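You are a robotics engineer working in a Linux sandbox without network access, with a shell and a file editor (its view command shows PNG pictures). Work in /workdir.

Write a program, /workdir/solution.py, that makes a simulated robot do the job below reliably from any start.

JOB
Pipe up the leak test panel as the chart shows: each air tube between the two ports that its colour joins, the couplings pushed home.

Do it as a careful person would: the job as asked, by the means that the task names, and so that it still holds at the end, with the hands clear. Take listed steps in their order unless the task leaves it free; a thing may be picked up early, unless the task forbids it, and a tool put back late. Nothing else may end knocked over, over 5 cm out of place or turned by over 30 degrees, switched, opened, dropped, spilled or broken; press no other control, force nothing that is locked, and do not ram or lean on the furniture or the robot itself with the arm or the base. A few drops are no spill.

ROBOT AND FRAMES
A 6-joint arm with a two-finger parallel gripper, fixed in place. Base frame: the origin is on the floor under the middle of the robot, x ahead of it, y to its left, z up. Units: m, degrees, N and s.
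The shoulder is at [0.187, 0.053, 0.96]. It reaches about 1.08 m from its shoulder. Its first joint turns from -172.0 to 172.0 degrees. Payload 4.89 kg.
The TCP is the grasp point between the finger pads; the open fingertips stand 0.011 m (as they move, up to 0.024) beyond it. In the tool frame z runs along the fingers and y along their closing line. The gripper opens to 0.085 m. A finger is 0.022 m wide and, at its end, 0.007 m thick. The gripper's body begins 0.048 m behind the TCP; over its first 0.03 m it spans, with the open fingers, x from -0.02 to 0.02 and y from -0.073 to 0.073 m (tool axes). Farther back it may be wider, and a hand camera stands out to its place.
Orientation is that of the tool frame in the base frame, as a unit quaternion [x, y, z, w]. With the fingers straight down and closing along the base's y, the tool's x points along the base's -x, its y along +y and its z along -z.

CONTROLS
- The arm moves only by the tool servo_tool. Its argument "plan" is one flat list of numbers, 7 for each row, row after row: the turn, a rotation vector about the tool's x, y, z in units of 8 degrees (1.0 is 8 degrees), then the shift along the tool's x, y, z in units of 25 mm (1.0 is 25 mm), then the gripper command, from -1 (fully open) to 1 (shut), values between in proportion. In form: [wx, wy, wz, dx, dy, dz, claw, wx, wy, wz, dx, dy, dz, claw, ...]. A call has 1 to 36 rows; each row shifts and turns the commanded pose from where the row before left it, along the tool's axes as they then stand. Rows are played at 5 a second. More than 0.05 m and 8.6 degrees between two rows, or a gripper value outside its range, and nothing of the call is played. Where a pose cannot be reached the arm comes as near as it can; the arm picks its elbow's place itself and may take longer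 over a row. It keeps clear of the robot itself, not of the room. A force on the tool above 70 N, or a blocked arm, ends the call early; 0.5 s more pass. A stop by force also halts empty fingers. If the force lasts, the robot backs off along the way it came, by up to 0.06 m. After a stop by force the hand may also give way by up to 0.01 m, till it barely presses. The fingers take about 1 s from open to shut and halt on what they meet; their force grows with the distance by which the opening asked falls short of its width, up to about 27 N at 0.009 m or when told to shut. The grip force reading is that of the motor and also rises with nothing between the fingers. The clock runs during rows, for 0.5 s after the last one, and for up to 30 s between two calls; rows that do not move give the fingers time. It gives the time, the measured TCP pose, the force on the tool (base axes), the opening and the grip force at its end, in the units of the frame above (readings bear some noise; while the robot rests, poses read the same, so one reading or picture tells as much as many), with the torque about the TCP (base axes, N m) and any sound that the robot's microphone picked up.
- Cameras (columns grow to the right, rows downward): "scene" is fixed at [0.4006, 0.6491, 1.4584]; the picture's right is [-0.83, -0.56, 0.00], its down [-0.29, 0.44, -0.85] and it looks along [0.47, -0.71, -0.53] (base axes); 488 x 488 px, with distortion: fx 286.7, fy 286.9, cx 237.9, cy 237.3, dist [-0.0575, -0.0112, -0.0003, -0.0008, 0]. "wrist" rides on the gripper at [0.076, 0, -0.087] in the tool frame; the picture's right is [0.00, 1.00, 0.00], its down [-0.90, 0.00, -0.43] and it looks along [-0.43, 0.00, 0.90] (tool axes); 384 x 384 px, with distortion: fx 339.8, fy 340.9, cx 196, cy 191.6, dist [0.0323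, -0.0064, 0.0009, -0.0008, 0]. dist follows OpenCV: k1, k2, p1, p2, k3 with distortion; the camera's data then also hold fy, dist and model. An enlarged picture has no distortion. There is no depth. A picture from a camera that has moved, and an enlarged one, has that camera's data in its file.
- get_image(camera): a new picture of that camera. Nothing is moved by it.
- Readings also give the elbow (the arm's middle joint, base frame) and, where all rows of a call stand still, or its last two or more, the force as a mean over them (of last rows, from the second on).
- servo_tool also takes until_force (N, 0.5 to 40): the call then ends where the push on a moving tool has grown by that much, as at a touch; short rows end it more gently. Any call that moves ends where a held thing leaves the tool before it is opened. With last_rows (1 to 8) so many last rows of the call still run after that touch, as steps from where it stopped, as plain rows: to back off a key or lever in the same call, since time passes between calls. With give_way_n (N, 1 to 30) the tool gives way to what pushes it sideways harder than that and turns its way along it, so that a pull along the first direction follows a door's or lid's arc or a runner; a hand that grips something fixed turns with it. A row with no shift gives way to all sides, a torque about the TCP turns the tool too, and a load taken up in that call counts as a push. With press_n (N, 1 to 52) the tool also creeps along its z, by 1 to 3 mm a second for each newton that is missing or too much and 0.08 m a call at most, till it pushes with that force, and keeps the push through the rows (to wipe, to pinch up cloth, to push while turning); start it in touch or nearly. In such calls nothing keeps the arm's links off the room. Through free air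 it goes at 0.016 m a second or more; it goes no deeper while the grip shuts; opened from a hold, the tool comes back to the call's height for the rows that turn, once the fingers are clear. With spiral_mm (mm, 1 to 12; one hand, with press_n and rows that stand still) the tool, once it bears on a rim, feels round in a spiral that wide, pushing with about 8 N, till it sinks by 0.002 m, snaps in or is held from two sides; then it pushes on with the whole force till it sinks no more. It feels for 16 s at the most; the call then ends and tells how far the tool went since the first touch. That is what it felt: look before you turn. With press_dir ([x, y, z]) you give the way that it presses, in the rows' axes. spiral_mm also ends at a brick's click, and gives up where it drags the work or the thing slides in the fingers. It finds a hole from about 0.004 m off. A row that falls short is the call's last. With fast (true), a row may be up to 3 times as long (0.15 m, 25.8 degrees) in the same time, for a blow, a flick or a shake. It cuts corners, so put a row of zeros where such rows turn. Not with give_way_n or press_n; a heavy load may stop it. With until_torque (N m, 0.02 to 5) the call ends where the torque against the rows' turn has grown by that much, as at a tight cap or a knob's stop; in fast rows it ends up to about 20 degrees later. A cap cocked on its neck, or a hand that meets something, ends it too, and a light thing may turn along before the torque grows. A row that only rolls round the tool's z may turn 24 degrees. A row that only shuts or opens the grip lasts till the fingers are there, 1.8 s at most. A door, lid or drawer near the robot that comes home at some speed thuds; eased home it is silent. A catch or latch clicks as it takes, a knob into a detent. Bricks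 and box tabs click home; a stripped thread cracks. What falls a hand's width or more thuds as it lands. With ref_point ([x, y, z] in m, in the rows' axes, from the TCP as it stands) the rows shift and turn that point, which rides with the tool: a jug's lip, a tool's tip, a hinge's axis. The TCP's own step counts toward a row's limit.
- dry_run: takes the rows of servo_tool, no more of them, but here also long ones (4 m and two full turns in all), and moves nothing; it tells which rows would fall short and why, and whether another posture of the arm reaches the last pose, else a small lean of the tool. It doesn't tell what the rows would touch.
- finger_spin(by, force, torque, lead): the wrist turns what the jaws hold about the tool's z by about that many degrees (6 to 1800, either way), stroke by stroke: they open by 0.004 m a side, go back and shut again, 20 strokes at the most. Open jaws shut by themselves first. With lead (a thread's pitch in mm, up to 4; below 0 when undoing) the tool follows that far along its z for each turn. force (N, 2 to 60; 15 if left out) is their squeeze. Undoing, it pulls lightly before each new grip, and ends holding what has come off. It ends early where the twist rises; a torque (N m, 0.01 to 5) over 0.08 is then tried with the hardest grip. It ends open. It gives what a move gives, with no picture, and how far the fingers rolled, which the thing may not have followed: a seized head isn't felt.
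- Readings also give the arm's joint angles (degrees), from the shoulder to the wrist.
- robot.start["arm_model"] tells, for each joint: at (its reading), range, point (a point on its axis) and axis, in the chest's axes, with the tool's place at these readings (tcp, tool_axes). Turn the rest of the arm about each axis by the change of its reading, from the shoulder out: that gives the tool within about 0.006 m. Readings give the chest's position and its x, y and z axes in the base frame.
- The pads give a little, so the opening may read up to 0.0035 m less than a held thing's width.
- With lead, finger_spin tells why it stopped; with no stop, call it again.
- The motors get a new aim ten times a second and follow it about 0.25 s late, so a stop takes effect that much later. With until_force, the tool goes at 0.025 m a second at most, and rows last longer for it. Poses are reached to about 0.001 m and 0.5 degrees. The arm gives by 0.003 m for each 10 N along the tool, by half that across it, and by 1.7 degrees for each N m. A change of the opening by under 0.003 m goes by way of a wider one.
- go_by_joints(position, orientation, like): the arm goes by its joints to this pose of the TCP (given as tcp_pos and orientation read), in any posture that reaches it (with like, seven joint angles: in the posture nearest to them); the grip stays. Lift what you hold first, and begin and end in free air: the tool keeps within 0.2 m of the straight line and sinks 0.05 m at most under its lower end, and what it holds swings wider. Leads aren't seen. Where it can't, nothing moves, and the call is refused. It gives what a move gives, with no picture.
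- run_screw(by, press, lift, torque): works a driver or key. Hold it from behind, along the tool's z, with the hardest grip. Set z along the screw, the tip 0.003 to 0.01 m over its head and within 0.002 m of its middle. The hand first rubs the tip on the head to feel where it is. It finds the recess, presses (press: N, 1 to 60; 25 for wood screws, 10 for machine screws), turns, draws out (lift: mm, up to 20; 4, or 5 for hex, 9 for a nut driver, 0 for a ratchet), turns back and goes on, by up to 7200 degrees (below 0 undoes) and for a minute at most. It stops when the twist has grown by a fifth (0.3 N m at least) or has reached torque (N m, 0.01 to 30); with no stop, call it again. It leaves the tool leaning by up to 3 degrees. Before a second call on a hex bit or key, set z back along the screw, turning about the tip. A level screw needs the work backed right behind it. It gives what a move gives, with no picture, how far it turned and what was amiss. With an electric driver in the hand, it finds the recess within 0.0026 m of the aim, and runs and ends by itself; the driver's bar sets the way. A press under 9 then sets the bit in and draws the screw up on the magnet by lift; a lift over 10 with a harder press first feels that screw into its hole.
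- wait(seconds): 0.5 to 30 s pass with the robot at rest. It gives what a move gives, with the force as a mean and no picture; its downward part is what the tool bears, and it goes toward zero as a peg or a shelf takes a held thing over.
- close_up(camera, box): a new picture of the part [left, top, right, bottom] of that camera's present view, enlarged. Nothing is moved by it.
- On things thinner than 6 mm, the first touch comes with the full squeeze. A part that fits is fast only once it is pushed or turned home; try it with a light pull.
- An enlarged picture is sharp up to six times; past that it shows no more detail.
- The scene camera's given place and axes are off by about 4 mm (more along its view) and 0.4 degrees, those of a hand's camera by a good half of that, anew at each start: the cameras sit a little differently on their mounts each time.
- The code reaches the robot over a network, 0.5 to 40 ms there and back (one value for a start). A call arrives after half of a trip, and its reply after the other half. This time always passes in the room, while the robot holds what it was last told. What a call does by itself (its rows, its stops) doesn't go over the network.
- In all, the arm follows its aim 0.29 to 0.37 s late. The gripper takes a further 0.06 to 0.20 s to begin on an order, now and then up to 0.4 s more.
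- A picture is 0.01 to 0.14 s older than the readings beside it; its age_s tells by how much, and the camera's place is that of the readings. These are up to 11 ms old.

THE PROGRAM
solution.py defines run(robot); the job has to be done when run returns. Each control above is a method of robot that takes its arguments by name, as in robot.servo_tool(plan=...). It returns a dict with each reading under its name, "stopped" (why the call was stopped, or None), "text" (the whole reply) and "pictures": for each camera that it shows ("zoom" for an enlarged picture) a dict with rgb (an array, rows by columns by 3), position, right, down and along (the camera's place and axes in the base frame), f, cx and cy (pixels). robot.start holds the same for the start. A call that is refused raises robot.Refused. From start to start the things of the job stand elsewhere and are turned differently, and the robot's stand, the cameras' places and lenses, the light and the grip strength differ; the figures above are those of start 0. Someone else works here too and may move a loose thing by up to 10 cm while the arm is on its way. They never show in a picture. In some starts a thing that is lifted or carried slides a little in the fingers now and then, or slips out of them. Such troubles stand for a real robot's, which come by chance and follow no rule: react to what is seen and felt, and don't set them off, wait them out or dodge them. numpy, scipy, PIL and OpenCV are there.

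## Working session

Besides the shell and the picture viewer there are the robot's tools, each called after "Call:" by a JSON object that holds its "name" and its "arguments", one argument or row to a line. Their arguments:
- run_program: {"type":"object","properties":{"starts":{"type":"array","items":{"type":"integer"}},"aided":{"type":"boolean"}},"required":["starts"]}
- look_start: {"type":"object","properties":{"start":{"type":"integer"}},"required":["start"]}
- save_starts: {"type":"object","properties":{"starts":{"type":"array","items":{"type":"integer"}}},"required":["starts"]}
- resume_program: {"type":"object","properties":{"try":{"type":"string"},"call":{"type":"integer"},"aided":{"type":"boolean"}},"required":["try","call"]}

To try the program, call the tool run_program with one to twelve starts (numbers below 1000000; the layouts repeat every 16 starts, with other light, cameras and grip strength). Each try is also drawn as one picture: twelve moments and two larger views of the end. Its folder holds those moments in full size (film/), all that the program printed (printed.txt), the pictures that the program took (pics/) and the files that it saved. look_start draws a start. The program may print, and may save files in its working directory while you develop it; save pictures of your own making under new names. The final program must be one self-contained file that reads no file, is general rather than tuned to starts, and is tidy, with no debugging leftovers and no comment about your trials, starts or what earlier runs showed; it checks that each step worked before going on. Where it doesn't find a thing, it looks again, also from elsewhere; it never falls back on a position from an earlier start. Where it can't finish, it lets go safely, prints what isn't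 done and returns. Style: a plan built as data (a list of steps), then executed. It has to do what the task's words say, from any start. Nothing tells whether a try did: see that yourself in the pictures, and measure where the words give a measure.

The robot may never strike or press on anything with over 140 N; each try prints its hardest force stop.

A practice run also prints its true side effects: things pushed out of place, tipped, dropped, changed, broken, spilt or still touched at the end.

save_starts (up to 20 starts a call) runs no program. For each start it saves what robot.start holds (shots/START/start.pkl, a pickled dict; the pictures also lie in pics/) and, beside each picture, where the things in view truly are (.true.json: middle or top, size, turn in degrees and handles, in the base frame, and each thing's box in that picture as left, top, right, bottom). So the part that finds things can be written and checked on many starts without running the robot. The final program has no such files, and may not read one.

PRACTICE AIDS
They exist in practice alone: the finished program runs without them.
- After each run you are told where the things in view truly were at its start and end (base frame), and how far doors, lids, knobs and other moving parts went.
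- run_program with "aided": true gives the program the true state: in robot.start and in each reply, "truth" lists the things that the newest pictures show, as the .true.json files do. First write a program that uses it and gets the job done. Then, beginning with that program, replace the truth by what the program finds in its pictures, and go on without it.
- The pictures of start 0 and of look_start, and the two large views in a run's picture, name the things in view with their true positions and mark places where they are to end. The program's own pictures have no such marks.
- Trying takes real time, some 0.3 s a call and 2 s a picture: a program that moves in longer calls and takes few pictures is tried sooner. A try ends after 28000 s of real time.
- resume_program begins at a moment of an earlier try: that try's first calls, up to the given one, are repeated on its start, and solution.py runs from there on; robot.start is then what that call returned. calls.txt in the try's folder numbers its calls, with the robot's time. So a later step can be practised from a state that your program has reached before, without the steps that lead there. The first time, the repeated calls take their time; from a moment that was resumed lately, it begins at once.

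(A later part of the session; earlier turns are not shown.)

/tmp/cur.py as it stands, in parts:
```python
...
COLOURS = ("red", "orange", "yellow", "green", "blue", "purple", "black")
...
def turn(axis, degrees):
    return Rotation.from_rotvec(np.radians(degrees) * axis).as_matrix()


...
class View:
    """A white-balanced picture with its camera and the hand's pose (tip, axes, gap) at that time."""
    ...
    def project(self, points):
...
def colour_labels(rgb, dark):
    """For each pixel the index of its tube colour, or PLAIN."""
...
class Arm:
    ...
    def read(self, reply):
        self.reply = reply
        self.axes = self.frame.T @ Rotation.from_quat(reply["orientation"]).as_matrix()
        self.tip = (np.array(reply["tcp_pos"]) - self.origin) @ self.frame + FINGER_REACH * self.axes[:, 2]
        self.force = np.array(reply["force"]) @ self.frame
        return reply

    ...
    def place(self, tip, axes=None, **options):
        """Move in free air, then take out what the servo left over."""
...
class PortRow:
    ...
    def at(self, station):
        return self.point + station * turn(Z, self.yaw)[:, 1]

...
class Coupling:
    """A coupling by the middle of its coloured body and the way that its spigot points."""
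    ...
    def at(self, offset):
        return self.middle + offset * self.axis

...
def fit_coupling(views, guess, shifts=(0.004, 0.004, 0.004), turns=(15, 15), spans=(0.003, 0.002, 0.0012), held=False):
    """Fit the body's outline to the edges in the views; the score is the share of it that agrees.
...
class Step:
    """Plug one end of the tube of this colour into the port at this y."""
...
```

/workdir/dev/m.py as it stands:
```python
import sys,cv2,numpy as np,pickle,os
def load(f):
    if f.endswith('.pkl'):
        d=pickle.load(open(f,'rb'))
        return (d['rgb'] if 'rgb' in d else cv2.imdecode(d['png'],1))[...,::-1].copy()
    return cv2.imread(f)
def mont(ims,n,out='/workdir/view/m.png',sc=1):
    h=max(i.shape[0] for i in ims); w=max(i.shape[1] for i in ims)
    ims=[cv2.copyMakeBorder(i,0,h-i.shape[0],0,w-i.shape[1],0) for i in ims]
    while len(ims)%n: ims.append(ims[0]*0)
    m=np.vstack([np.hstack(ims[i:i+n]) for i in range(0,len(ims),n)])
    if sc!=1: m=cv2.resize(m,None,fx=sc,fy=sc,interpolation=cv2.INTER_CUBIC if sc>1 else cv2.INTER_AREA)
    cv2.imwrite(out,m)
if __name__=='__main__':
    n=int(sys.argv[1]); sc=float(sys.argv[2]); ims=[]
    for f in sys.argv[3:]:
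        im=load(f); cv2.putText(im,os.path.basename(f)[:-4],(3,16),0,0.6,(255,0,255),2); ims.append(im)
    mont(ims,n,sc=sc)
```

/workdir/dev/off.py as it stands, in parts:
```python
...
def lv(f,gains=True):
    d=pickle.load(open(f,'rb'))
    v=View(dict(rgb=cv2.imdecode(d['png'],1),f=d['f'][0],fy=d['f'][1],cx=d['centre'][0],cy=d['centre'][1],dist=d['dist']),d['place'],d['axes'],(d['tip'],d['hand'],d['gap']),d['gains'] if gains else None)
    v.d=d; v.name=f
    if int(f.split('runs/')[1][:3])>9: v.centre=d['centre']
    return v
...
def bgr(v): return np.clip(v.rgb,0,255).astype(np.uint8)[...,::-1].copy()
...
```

```bash
cd /workdir; python3 dev/m.py 4 0.8 runs/011_start4/v{129,140,180}_check_hold.pkl runs/011_start6/v067_check_hold.pkl $(ls runs/011_start7/v*_check_hold.pkl | head -4); grep -h '^hold' runs/011_start{4,6}/log.txt | cut -c1-100
```

```text
hold 0.82 -2 0.0 [ 0.3  0.7 -0. ] -1.2 TRUE [0.5 0.4 1.8] 90
hold 0.74 0 0.0 [ 0.1  0.2 -0. ] -2.7 TRUE [-1.1  0.1  1.2] 91
hold 0.42 -2 0.0 [ 0.   0.3 -0. ] -1.9 TRUE [-0.3  0.1  1.8] 90
hold 0.44 0 0.0 [1.5 0.3 0. ] -1.0 TRUE [0.5 0.7 0.8] 91
hold 0.65 0 0.0 [-0.5  0.2 -0. ] -1.9 TRUE [-0.3  0.2  1.2] 91
hold 0.61 0 0.0 [-0.7  0.1 -0. ] -0.6 TRUE [-0.4  0.6  1.8] 92
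hold 0.58 0 0.0 [-0.1  0.2 -0. ] -1.7 TRUE [-0.3  0.3  2.2] 91
hold 0.58 0 0.0 [-0.4  0.5 -0. ] -0.7 TRUE [-0.6  0.3  1.2] 92
hold 0.44 -2 -12.0 [-0.8  0.1  0.3] -1.6 TRUE [-0.9 -0.1  2. ] 91
hold 0.4 -4 -12.0 [0.3 0.1 0.9] 9.2 
hold 0.4 0 0.0 [-1.1  0.3  0. ] -0.8 
hold 0.54 -2 0.0 [-0.4  0.   0. ] -1.9 
hold 0.44 0 -12.0 [0.6 0.4 0.1] 6.6 TRUE [0.1 0.5 2.9] 90
hold 0.67 0 0.0 [ 0.8  0.3 -0. ] -1.3 TRUE [0.3 0.3 0.9] 90
hold 0.64 -4 0.0 [-0.8  0.2  0. ] -1.8 TRUE [-0.6  0.   1.7] 91
hold 0.64 -2 0.0 [ 0.4  0.4 -0. ] -1.4 TRUE [0.3 0.5 1.4] 90
hold 0.69 -4 0.0 [-0.3  0.8  0. ] -1.1 TRUE [-0.1  0.9  2. ] 91
hold 0.85 -2 0.0 [ 0.  1. -0.] -2.0 TRUE [0.2 0.9 1.1] 90
hold 0.64 0 -12.0 [2.  0.5 0.4] 9.2 TRUE [1.7 0.9 3. ] 91
hold 0.88 -4 0.0 [ 1.7  0.6 -0. ] 1.3 TRUE [1.4 0.3 0.3] 93
hold 0.44 -2 0.0 [-0.5  0.6 -0. ] -1.8 TRUE [-0.2  0.5  1.1] 91
hold 0.43 0 0.0 [1.2 0.5 0. ] -0.7 TRUE [0.5 0.1 1.2] 92
hold 0.67 4 0.0 [-0.2  0.6 -0. ] -1.4 TRUE [0.4 0.2 0.8] 90
hold 0.68 4 0.0 [-0.8  0.6 -0. ] -1.9 TRUE [-0.   0.7  1.4] 90
hold 0.69 0 0.0 [-0.2  0.8 -0. ] -2.1 TRUE [0.1 0.3 1.8] 90
hold 0.61 0 0.0 [-0.5  0.4 -0. ] -0.9 TRUE [0.5 0.1 1.4] 91
hold 0.65 0 0.0 [-0.7  0.5  0. ] -1.5 TRUE [0.4 1.  1.4] 91
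hold 0.71 0 0.0 [-0.8  0.8  0. ] -1.9 TRUE [0.2 1.  1.6] 90
hold 0.49 0 0.0 [-0.5  0.4 -0. ] -1.4 
hold 0.43 0 -12.0 [-0.1  0.4 -0. ] 0.7 
```

View /workdir/view/m.png

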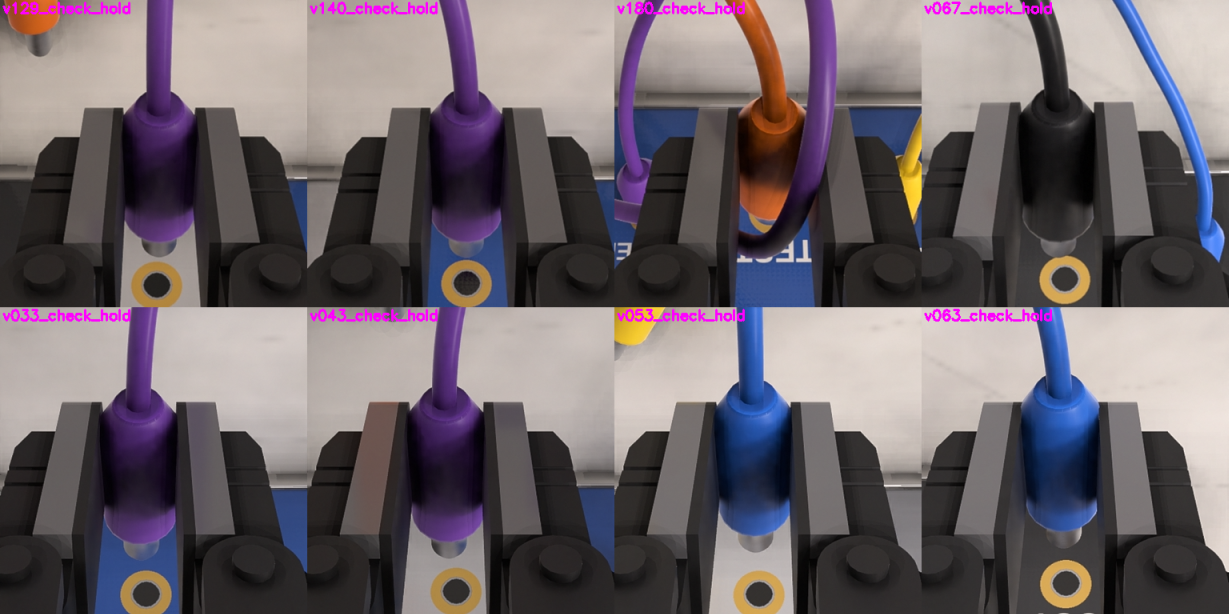

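```bash
cd /workdir/dev; cat > t_hold.py <<'EOF'
from off import *
import time
from multiprocessing import Pool
def refit(view, guess):
    def fitted(shift, tilt):
        start = Coupling(guess.colour, guess.at(shift), guess.axes @ turn(Y, tilt)[:, 0])
        seen = fit_coupling([view], start, shifts=(0.004, 0.002, 0.0001), turns=(0.3, 4), spans=(0.003, 0.0015, 0.0007), held=True)
        seen.raw=seen.score
        seen.score -= 8 * np.linalg.norm(seen.middle - guess.middle) + 0.008 * abs(seen.tilt - guess.tilt)
        return seen
    return max((fitted(*s) for s in product(np.arange(-0.012, 0.0121, 0.004), (0, -14, 14))), key=lambda c: c.score)
def one(f):
    v=lv(f); d=v.d
    pts=d['tip']+np.array([(s,0,0.004) for s in np.arange(-0.03,0.02,0.002)])
    px=np.round(v.project(pts)).astype(int).clip(0,383)
    L=colour_labels(v.rgb,0.3)[px[:,1],px[:,0]]; 
    c=Counter(L[(L>=0)&(L<6)]).most_common(1); col=c[0][0] if c and c[0][1]>5 else 6
    T=[((np.array(t['centre'])-d['origin'])@d['frame'],t['tilt']) for t in d['truth'] if t['name']==COLOURS[col]+' coupling']
    T=[t for t in T if np.linalg.norm(t[0]-d['tip'])<0.03]
    out=[]
    for sh,ti in ((0,0),(0.008,0),(-0.006,0),(0,12)):
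        g=Coupling(col,d['tip']+(sh,0,0.004),turn(Y,ti)[:,0])
        s=refit(v,g); out.append('%5.1f %4.1f %5.1f s%.2f'%((s.middle-d['tip'])[0]*1000,(s.middle-d['tip'])[1]*1000,s.tilt,s.raw))
    return '%s %-3s true %s | '%(f[22:-15],COLOURS[col][:3],'%5.1f %d'%((T[0][0]-d['tip'])[0]*1000-6.5,T[0][1]) if T else '   ?    ')+' | '.join(out)
if __name__=='__main__':
    F=sorted(glob.glob('/workdir/runs/011_start[467]/v*_check_hold.pkl'))
    t=time.time()
    with Pool(4) as p: print('\n'.join(p.map(one,F)))
    print(time.time()-t,len(F))
EOF
nproc; OMP_NUM_THREADS=1 python3 t_hold.py
```

```text
2
t4/v034 bla true  -1.5 90 |  -1.4  0.7  -1.6 s0.83 |  -1.4  0.7  -1.6 s0.83 |  -1.5  0.7  -1.5 s0.85 |   1.6  0.6  -7.6 s0.81
t4/v046 bla true  11.8 91 |  11.8  0.3  -1.4 s0.83 |  11.8  0.3  -1.4 s0.83 |  11.8  0.3  -1.5 s0.81 |  14.0  0.4   0.3 s0.89
t4/v059 gre true   1.1 90 |   0.6  0.2  -1.2 s0.43 |   0.6  0.2  -1.2 s0.43 |   1.2  0.3  -0.9 s0.46 |  -1.7  0.2  -3.8 s0.43
t4/v071 gre true   0.5 91 |   0.5  0.3   0.1 s0.44 |   0.5  0.3   0.1 s0.44 |   1.0  0.3   0.5 s0.44 |   0.8  0.3  -0.9 s0.44
t4/v081 yel true   0.5 91 |  -2.1  0.2  -3.5 s0.68 |  -2.1  0.2  -3.5 s0.68 |  -2.1  0.2  -3.4 s0.67 |  -3.1  0.2  -4.8 s0.68
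t4/v093 yel true   0.8 92 |   0.4  0.1  -0.1 s0.64 |   0.4  0.1  -0.1 s0.64 |  -0.3  0.1   0.4 s0.64 |  -2.3  0.1  -2.1 s0.65
t4/v104 red true   1.2 91 |   1.4  0.2  -0.2 s0.64 |   1.9  0.2  -0.7 s0.64 |   1.9  0.2   0.2 s0.64 |   2.9  0.2  -0.9 s0.64
t4/v116 red true   0.6 92 |  -0.3  0.5  -1.0 s0.61 |  -0.3  0.5  -1.0 s0.61 |  -0.3  0.5  -1.0 s0.62 |  -0.2  0.5  -2.1 s0.61
t4/v129 pur true   0.5 91 |  -0.0  0.0  -0.5 s0.47 |  -0.0  0.0  -0.5 s0.47 |  -0.6  0.0  -0.9 s0.47 |   0.0  0.1  -1.4 s0.46
t4/v140 pur true    ?     |   0.2  0.1  -1.7 s0.42 |   0.2  0.1  -1.7 s0.42 |   0.2  0.1  -1.6 s0.42 |   0.2  0.1  -1.5 s0.42
t4/v150 pur true    ?     |   0.2  0.4  -0.1 s0.40 |   0.2  0.4  -0.1 s0.40 |   0.1  0.4  -0.1 s0.40 |   0.3  0.4  -0.9 s0.40
t4/v160 ora true    ?     |  -0.3  0.0  -0.4 s0.61 |  -0.3  0.0  -0.4 s0.61 |  -0.9  0.0  -0.8 s0.61 |  -0.1 -0.0  -2.6 s0.61
t4/v180 ora true   5.1 90 |  -2.4  0.7   1.7 s0.49 |  -2.4  0.7   1.7 s0.49 |  -2.5  0.7   1.7 s0.49 |  -6.8  0.5  -7.4 s0.46
t4/v191 blu true   0.0 90 |  -0.8  0.3  -3.2 s0.67 |  -0.8  0.3  -3.2 s0.67 |  -2.0  0.3  -3.1 s0.67 |  -0.6  0.3  -1.9 s0.69
t4/v201 blu true  -0.8 91 |  -1.1  0.2  -1.7 s0.68 |  -1.1  0.2  -1.7 s0.68 |  -0.6  0.2  -2.4 s0.68 |  -1.1  0.2  -1.5 s0.68
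t6/v034 blu true  -0.1 90 |  -0.3  0.5  -3.1 s0.65 |  -0.3  0.5  -3.1 s0.65 |  -1.6  0.5  -3.1 s0.65 |  -2.0  0.5  -4.4 s0.65
t6/v044 blu true  -0.1 91 |  -1.6  0.9  -1.3 s0.78 |  -1.6  0.9  -1.3 s0.78 |  -1.1  0.9  -0.9 s0.74 |  -0.8  0.9  -2.7 s0.74
t6/v055 bla true   0.7 90 |  -1.9  0.5  -2.4 s0.79 |  -1.3  0.7  -3.6 s0.76 |  -1.3  0.8  -3.7 s0.78 |   0.3  1.1  -7.4 s0.83
t6/v067 bla true   1.0 91 |   0.9  0.6  -1.5 s0.89 |   0.9  0.6  -1.5 s0.89 |   0.9  0.6  -1.4 s0.89 |   1.5  0.6  -2.2 s0.90
t6/v080 bla true  -0.3 93 |   1.2  0.6   1.5 s0.90 |   1.2  0.6   1.4 s0.90 |   0.3  0.6   2.0 s0.90 |  -0.1  0.7   0.5 s0.90
t6/v090 gre true  -1.2 91 |  -3.5  0.6  -2.4 s0.46 |  -3.5  0.6  -2.4 s0.46 |  -1.9  0.6  -3.0 s0.47 |  -1.9  0.6  -2.0 s0.49
t6/v102 gre true   0.4 92 |  -0.6  0.4   0.1 s0.46 |  -0.6  0.4   0.1 s0.46 |  -0.5  0.5  -1.5 s0.44 |  -0.5  0.5  -1.3 s0.46
t6/v112 yel true  -0.6 90 |  -0.5  0.6  -0.5 s0.69 |  -0.5  0.6  -0.5 s0.69 |  -1.0  0.6  -0.8 s0.71 |   0.8  0.5  -0.6 s0.71
t6/v124 yel true  -0.2 90 |  -1.0  0.6  -3.2 s0.74 |  -1.0  0.6  -3.2 s0.74 |  -2.0  0.6  -3.2 s0.71 |  -1.9  0.6  -3.0 s0.71
t6/v135 red true   3.2 90 |   1.9  0.8  -3.1 s0.74 |   1.9  0.8  -3.1 s0.74 |   1.8  0.8  -3.1 s0.74 |   0.5  0.8  -3.9 s0.74
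t6/v147 red true  -1.8 91 |  -1.7  0.4  -2.4 s0.64 |  -1.7  0.4  -2.4 s0.64 |  -2.6  0.5  -0.6 s0.62 |  -1.2  0.4  -0.7 s0.64
t6/v160 ora true  -0.4 91 |  -1.4  0.5  -2.5 s0.69 |  -1.3  0.5  -2.6 s0.69 |  -0.9  0.5  -3.2 s0.71 |  -1.7  0.5  -3.8 s0.71
t6/v170 ora true  -0.6 90 |  -1.1  0.8  -3.4 s0.74 |  -1.1  0.8  -3.4 s0.74 |  -2.2  0.8  -2.1 s0.72 |  -4.5  0.9  -5.0 s0.75
t6/v181 pur true    ?     |  -1.0  0.4  -1.1 s0.49 |  -0.9  0.4  -1.2 s0.49 |  -0.9  0.4  -1.2 s0.50 |  -0.9  0.4  -1.0 s0.50
t6/v192 pur true    ?     |  -1.7  0.4  -0.5 s0.44 |  -1.7  0.4  -0.5 s0.44 |  -1.8  0.5  -0.4 s0.44 |  -0.5  0.4   0.9 s0.46
t7/v033 pur true    ?     |  -0.0 -0.1  -1.4 s0.38 |   0.1 -0.1  -1.5 s0.38 |  -0.0 -0.1  -1.4 s0.38 |   0.1 -0.1  -2.3 s0.38
t7/v043 pur true    ?     |   0.1 -0.3  -2.0 s0.44 |   0.1 -0.3  -2.0 s0.44 |  -0.5 -0.3  -1.3 s0.44 |   0.4 -0.3  -2.8 s0.44
t7/v053 blu true   0.4 91 |  -2.6 -0.4  -2.7 s0.76 |  -2.6 -0.4  -2.7 s0.76 |  -2.1 -0.4  -2.3 s0.76 |  -2.5 -0.4  -5.0 s0.78
t7/v063 blu true  -1.4 91 |  -3.5  0.0  -2.3 s0.74 |  -3.5  0.0  -2.3 s0.74 |  -1.9  0.0  -2.9 s0.78 |  -3.1  0.0  -3.0 s0.76
t7/v074 bla true  -0.6 91 |  -0.5  0.1  -2.0 s0.89 |  -0.5  0.1  -2.0 s0.89 |   0.4  0.1  -2.5 s0.90 |  -0.4  0.2  -3.2 s0.89
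t7/v087 bla true   1.8 91 |   1.4 -0.2  -0.0 s0.88 |   1.4 -0.2  -0.0 s0.88 |   1.9 -0.2   0.4 s0.88 |   0.7 -0.2  -1.6 s0.88
t7/v109 gre true   1.1 90 |   0.8 -0.3  -1.7 s0.44 |   0.8 -0.3  -1.8 s0.44 |  -0.0 -0.3  -1.2 s0.44 |   0.7 -0.3  -1.6 s0.44
t7/v180 ora true    ?     |  -0.6 -0.0  -1.8 s0.71 |  -0.6 -0.0  -1.8 s0.71 |  -1.1 -0.0  -1.0 s0.71 |  -1.8 -0.0  -2.6 s0.72
t7/v190 ora true    ?     |  17.2 -0.3  -1.5 s0.81 |  16.8 -0.3  -0.8 s0.81 |   9.9 -0.3  11.0 s0.60 |  18.3 -0.4   5.6 s0.65
t7/v201 ora true    ?     |  -2.1 -0.2  -3.9 s0.78 |  -2.1 -0.2  -3.9 s0.78 |  -1.6 -0.2  -2.3 s0.74 |  -2.0 -0.2  -3.6 s0.76
t7/v211 yel true  -1.5 90 |  -3.3 -0.2  -1.4 s0.75 |  -3.3 -0.2  -1.4 s0.75 |  -3.8 -0.2  -1.8 s0.75 |  -4.0 -0.2  -4.1 s0.74
t7/v223 yel true  -0.7 92 |  -1.1 -0.1   0.4 s0.72 |  -1.1 -0.1   0.4 s0.72 |  -0.8 -0.1  -1.6 s0.72 |  -1.6 -0.1  -2.3 s0.72
t7/v234 red true   0.6 91 |   0.0 -0.1  -1.6 s0.76 |   0.1 -0.1  -1.7 s0.76 |  -0.5 -0.1  -1.0 s0.76 |  -1.2 -0.1  -2.5 s0.78
t7/v246 red true   2.7 92 |   1.0 -0.0  -0.6 s0.78 |   2.2 -0.0  -1.7 s0.78 |   0.5 -0.0  -1.0 s0.78 |   0.1  0.0  -2.2 s0.78
t7/v325 gre true   0.4 94 |  -1.8 -0.6   1.6 s0.42 |  -1.6 -0.5   1.1 s0.40 |  -1.6 -0.5   1.1 s0.42 |  -1.5 -0.5   1.4 s0.42
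49.045546531677246 45
```

```bash
cd /workdir; grep '^seated' runs/011_start7/log.txt | tail -16 | cut -c1-60 | paste - - ; ls runs/011_start7/*.pkl | tail -12; python3 dev/m.py 4 0.8 $(ls runs/011_start7/*.pkl | tail -8)
```

```text
seated orange 1 0.92 0.84 [-0.4  0.2 -0. ]	seated purple 1 0.93 0.9 [-0.8  0.5 -0. ]
seated purple 1 0.93 0.88 [-0.9  0.2 -0. ]	seated orange 1 0.91 0.89 [0.1 0.  0. ]
seated yellow 1 0.89 0.88 [-0.1  0.8  0. ]	seated green 1 0.92 0.9 [-2.   0.7 -0. ]
seated green 3 0.91 0.96 [-2.   0.8  0.1]	seated red 1 0.91 0.9 [-0.2  0.3 -0. ]
seated yellow 1 0.75 0.9 [0.5 0.3 0. ]	seated green 1 0.91 0.89 [-0.1 -0.  -0. ]
seated red 1 0.91 0.88 [ 0. -0. -0.]	seated blue 1 0.92 0.83 [-1.   0.3 -0. ]
seated black 1 0.9 0.83 [-0.3  0.2 -0. ]	seated black 1 0.61 0.76 [-0.1 -0.1 -0. ]
seated blue 1 0.89 0.81 [-1.1  0.3 -0. ]	
runs/011_start7/v324_still_there.pkl
runs/011_start7/v325_check_hold.pkl
runs/011_start7/v326_close_views.pkl
runs/011_start7/v327_close_views.pkl
runs/011_start7/v328_close_views.pkl
runs/011_start7/v329_close_views.pkl
runs/011_start7/v330_close_views.pkl
runs/011_start7/v331_close_views.pkl
runs/011_start7/v332_close_views.pkl
runs/011_start7/v333_close_views.pkl
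runs/011_start7/v334_close_views.pkl
runs/011_start7/v335_close_views.pkl
```

View /workdir/view/m.png

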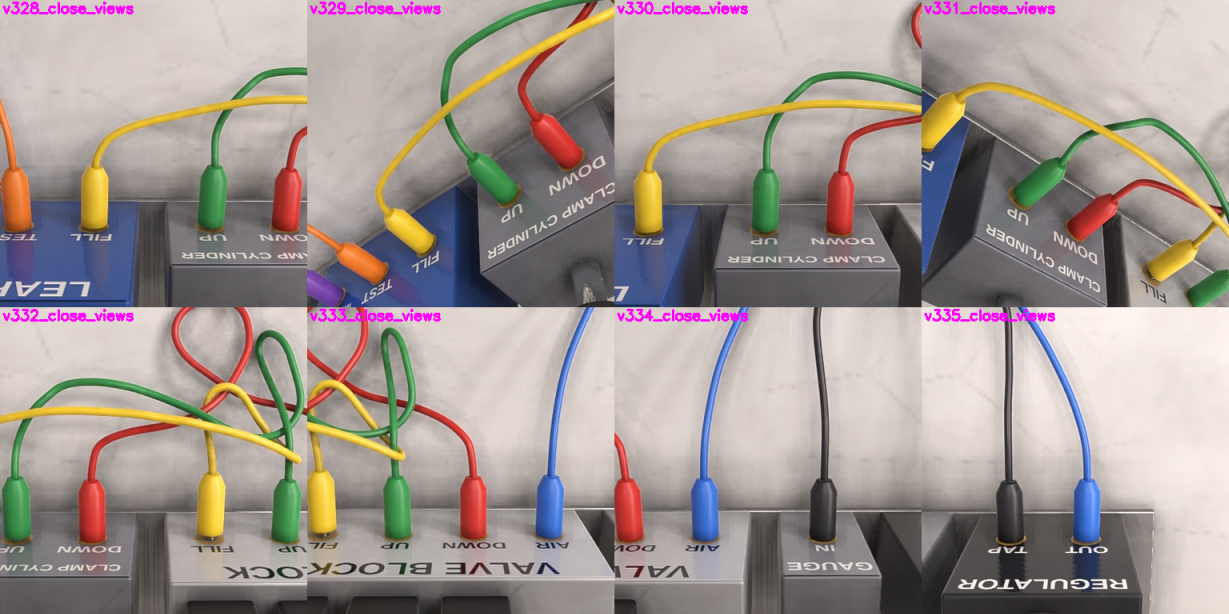

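```bash
cd /workdir/dev; cat > t_seat.py <<'EOF'
from off import *
P={4:(.326,.162),6:(.286,.224),0:(.122,-.02),3:(.082,-.06),2:(.042,-.122),1:(-.162,-.326),5:(-.202,-.264)}
S=sorted((y,c) for c in P for y in P[c])
for r in sys.argv[1:]:
    V=[lv(f) for f in sorted(glob.glob('/workdir/runs/%s/v*_close_views.pkl'%r))[-10:]]
    V=[v for v in V if abs(v.d['hand'][1,0])<0.1 and abs(v.project(np.array([-0.045,v.place[1],0.046]))[1]-192)<12]
    out=[]
    for y,c in S:
        g=Step(c,y,0).goal
        v=min(V,key=lambda v:abs(v.place[1]-y))
        F=[fit_coupling([v],Coupling(c,g.at(s),X),shifts=(0.004,0.001,0.0003),turns=(2,1),spans=(0.0015,0.001)) for s in (0,-0.002,-0.004,-0.006)]
        b=max(F,key=lambda k:k.score)
        out.append('%s %.1f(%.2f)'%(COLOURS[c][:3],(b.middle-g.middle)[0]*1000,b.score))
    print(r,*out)
EOF
python3 t_seat.py 011_start{4,5,6,7,14}
```

```text
011_start4 ora 0.2(0.93) pur -1.0(0.93) pur -0.7(0.93) ora 0.2(0.92) yel -0.0(0.93) gre -1.0(0.92) red -0.1(0.91) yel -0.0(0.93) gre -1.4(0.93) red -0.4(0.91) blu -0.7(0.90) bla -0.1(0.89) bla -0.4(0.61) blu -0.5(0.81)
011_start5 ora -0.7(0.93) pur -1.0(0.93) pur -1.0(0.93) ora -0.4(0.92) yel -0.5(0.93) gre -1.3(0.92) red -0.4(0.91) yel -0.6(0.93) gre -1.3(0.92) red -0.2(0.91) blu -1.0(0.91) bla -1.2(0.88) bla -0.9(0.61) blu -1.2(0.89)
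011_start6 ora 0.4(0.93) pur -0.6(0.93) pur -0.6(0.93) ora 0.0(0.92) yel 0.5(0.93) gre 0.3(0.92) red 0.2(0.91) yel 0.5(0.93) gre -0.3(0.92) red 0.1(0.91) blu -0.5(0.91) bla -0.2(0.91) bla 0.2(0.67) blu -0.3(0.88)
011_start7 ora -0.4(0.93) pur -0.8(0.93) pur -0.9(0.93) ora 0.1(0.93) yel -1.8(0.93) gre -2.0(0.93) red -0.2(0.91) yel -3.9(0.93) gre -0.2(0.92) red 0.0(0.91) blu -1.0(0.92) bla -0.3(0.90) bla -0.1(0.61) blu -1.1(0.90)
011_start14 ora 0.0(0.00) pur 0.0(0.00) pur 0.0(0.00) ora 0.1(0.93) yel -0.0(0.93) gre -0.6(0.92) red 0.2(0.91) yel 0.0(0.93) gre 0.0(0.91) red 0.2(0.91) blu -0.2(0.91) bla -0.7(0.89) bla -1.1(0.64) blu -0.5(0.89)
```

```bash
cd /workdir/dev; cat > seats.py <<'EOF'
from off import *
for r in sys.argv[1:]:
    T={}
    for f in sorted(glob.glob('/workdir/runs/%s/v*.pkl'%r))[-10:]:
        d=pickle.load(open(f,'rb'))
        for t in d['truth']:
            if 'coupling' in t['name']:
                p=(np.array(t['centre'])-d['origin'])@d['frame']; T[round(p[1]*50+0.3)]='%s %.1f'%(t['name'][:3],p[0]*1000)
    print(r,*[T[k] for k in sorted(T)])
print(t)
EOF
python3 seats.py 011_start{4,5,6,7,14}
```

```text
011_start4 ora -10.3 ora -10.3 yel -10.3 gre -10.3 red -10.3 yel -10.3 gre -10.3 red -10.3 blu -10.3 bla -10.3 bla -10.3 blu -80.3 blu -10.3
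011_start5 yel -10.2 gre -10.2 red -10.2 yel -10.3 gre -10.3 red -10.3 blu -10.3 red -108.3 bla -10.3 bla -10.3 blu -10.3
011_start6 ora -10.2 ora -10.3 yel -10.3 gre -10.3 red -10.3 yel -10.4 gre -10.4 red -10.4 blu -10.4 bla -10.5 bla -10.5 blu -10.5
011_start7 yel -11.4 gre -11.4 red -10.4 yel -13.4 gre -10.4 red -10.4 blu -10.4 bla -10.3 bla -10.3 blu -10.3
011_start14 yel -10.1 gre -10.1 red -10.1 yel -10.1 gre -10.1 red -10.1 blu -10.1 bla -10.1 bla -11.1 blu -10.1
{'name': 'orange air tube', 'centre': [0.865, -0.359, 0.78], 'corners': [[0.895, -0.456, 0.786], [0.895, -0.292, 0.787], [0.869, -0.285, 0.78], [0.872, -0.451, 0.784]], 'top_z': 0.788}
```

```bash
cd /workdir/dev; cat > t_seat2.py <<'EOF'
import off,cur,numpy as np,sys
mode=sys.argv.pop(1)
oe=cur.outline_edges
def o2(*a):
    p,n,e,u=oe(*a)
    return p,n,e,u&((p[:,0]<0.014) if mode=='tail' else (p[:,0]>-0.008))
if mode in('tail','nose'): cur.outline_edges=o2
else:
    lk=cur.View.likeness
    cur.View.likeness=lambda s,c: lk(s,c) if c==6 else 150*lk(s,c)/(s.rgb.mean(2)+30)
exec(open('t_seat.py').read().replace('(%.2f)','').replace(',b.score)',')'))
EOF
for m in tail nose norm; do echo $m; python3 t_seat2.py $m 011_start{4,5,6,7}; done
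```

```text
tail
011_start4 ora 0.2 pur -0.5 pur -0.0 ora 0.1 yel -0.4 gre -0.2 red -0.1 yel -0.2 gre -0.9 red -0.5 blu -0.4 bla -0.1 bla -0.4 blu -1.8
011_start5 ora -0.5 pur -0.3 pur -0.4 ora -0.4 yel -0.7 gre -0.6 red -0.4 yel -0.8 gre -0.7 red -0.3 blu -1.8 bla -1.2 bla -0.9 blu -1.0
011_start6 ora 0.4 pur -0.2 pur -0.1 ora -0.1 yel 0.3 gre 0.4 red 0.3 yel 0.4 gre -0.3 red 0.2 blu 0.0 bla -0.2 bla 0.2 blu 0.2
011_start7 ora -0.3 pur -0.1 pur -0.4 ora -0.0 yel -1.4 gre -1.4 red -0.2 yel -3.3 gre -0.1 red 0.0 blu -0.9 bla -0.3 bla -0.1 blu -1.5
nose
011_start4 ora 0.1 pur -1.2 pur -1.0 ora 0.2 yel 0.1 gre -0.9 red 0.0 yel 0.0 gre -1.7 red -1.9 blu -0.8 bla -3.9 bla -2.0 blu -6.0
011_start5 ora -0.8 pur -1.2 pur -1.3 ora -0.4 yel -0.3 gre -1.4 red 0.0 yel -0.4 gre -1.5 red -1.4 blu -1.2 bla -3.8 bla -4.0 blu -1.4
011_start6 ora 0.4 pur -0.8 pur -0.8 ora 0.0 yel 0.6 gre -0.3 red -1.8 yel 0.6 gre -1.4 red -0.0 blu -0.7 bla -3.7 bla -4.0 blu -0.6
011_start7 ora -0.5 pur -1.0 pur -1.1 ora 0.1 yel -2.0 gre -2.2 red -1.9 yel -4.1 gre -0.7 red 0.0 blu -1.1 bla -3.4 bla -4.0 blu -1.2
norm
011_start4 ora 0.0 pur -0.9 pur -0.6 ora 0.3 yel 0.0 gre -0.2 red -0.1 yel 0.0 gre -0.9 red -0.5 blu -0.6 bla -0.1 bla -0.4 blu -0.4
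011_start5 ora -0.7 pur -0.8 pur -0.9 ora -0.3 yel -0.3 gre -0.6 red -0.2 yel -0.4 gre -0.7 red -0.3 blu -0.9 bla -1.2 bla -0.9 blu -1.1
011_start6 ora 0.2 pur -0.5 pur -0.4 ora 0.2 yel 0.6 gre 0.3 red 0.3 yel 0.6 gre -0.4 red 0.1 blu -0.4 bla -0.2 bla 0.2 blu -0.2
011_start7 ora -0.5 pur -0.7 pur -0.8 ora 0.1 yel -0.3 gre -1.9 red -0.2 yel -3.7 gre -0.2 red 0.0 blu -0.9 bla -0.3 bla -0.1 blu -1.0
```

```bash
cd /workdir; for f in runs/*/log.txt; do grep -H '^row' $f; done | sed 's/runs.[0-9]*_//; s/.log.txt:row//' | sort -u -k1,1 | cut -c1-70; ls shots | head -30 | paste -s; python3 -c "
import json;d=json.load(open('/workdir/shots/0/pics/000_scene.true.json'));print(str(d)[:700])"
```

```text
start0 0.37 55 [0.7749, -0.0795, 0.7416] 0.01 [-0.3925, -0.3121, 0.623
start1 0.32 53 [0.8248, -0.0308, 0.742] -0.01 [-1.6602, 0.6722, -1.066
start14 0.32 51 [0.9249, -0.1294, 0.7412] -0.02 [1.2232, 1.0328, 0.424
start4 0.35 52 [0.8753, -0.0298, 0.7414] -0.0 [-0.2603, -0.8862, -2.72
start5 0.23 51 [0.7754, -0.0291, 0.7413] -0.02 [1.9673, -0.2416, -1.98
start6 0.3 56 [0.7754, -0.1295, 0.7416] -0.03 [2.3476, 1.0199, -1.7216
start7 0.29 50 [0.8254, 0.0196, 0.741] 0.01 [2.6589, 1.583, -0.8852, -
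0	1	10	11	12	13	14	15	2	3	4	5	6	7	8	9
{'time_s': 0.0, 'things': [{'name': 'blue air tube', 'centre': [0.606, 0.112, 0.743], 'corners': [[0.692, 0.122, 0.747], [0.675, 0.165, 0.747], [0.536, 0.101, 0.742], [0.548, 0.07, 0.742]], 'top_z': 0.747, 'box': [252, 326, 306, 349]}, {'name': 'blue coupling', 'centre': [0.694, 0.173, 0.747], 'size': [0.014, 0.014, 0.045], 'yaw': -68.0, 'tilt': 90, 'foot_top_z': [0.74, 0.754], 'box': [237, 335, 252, 340]}, {'name': 'blue coupling', 'centre': [0.711, 0.13, 0.747], 'size': [0.014, 0.014, 0.045], 'yaw': -68.0, 'tilt': 90, 'foot_top_z': [0.74, 0.754], 'box': [240, 324, 255, 329]}, {'name': 'black air tube', 'centre': [0.627, -0.091, 0.744], 'corners': [[0.712, -0.115, 0.747], [0.71, -0.069, 0.7
```

```bash
cd /workdir/dev; cat > t_edge.py <<'EOF'
from off import *
ims=[]
for s in (0,4,5,6,7,14):
    F=sorted(glob.glob('/workdir/runs/011_start%d/v*_overview.pkl'%s))[:11]
    sc=600
    y,x=np.meshgrid(np.arange(0.62,-0.62,-1/sc),np.arange(0.01,-0.42,-1/sc))
    P=np.dstack([x,y,x*0]); out=np.zeros((*x.shape,3),np.uint8)
    for f in F:
        v=lv(f); yy=round(v.place[1]*10)/10; m=(np.abs(y-yy)<=0.0505)|((abs(yy)>0.45)&(y*np.sign(yy)>0.5))
        out[m]=cv2.remap(bgr(v),v.project(P).astype(np.float32),None,cv2.INTER_LINEAR)[m]
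    for xx in (-0.1,-0.2,-0.3): out[int((0.01-xx)*sc),::4]=(255,0,255)
    ims.append(out)
mont(ims,2)
EOF
python3 t_edge.py; cp ../view/m.png ../view/m1.png; cd ..; python3 dev/m.py 3 0.8 shots/{0,4,14}/pics/000_scene.png
```

```text
(no output)
```

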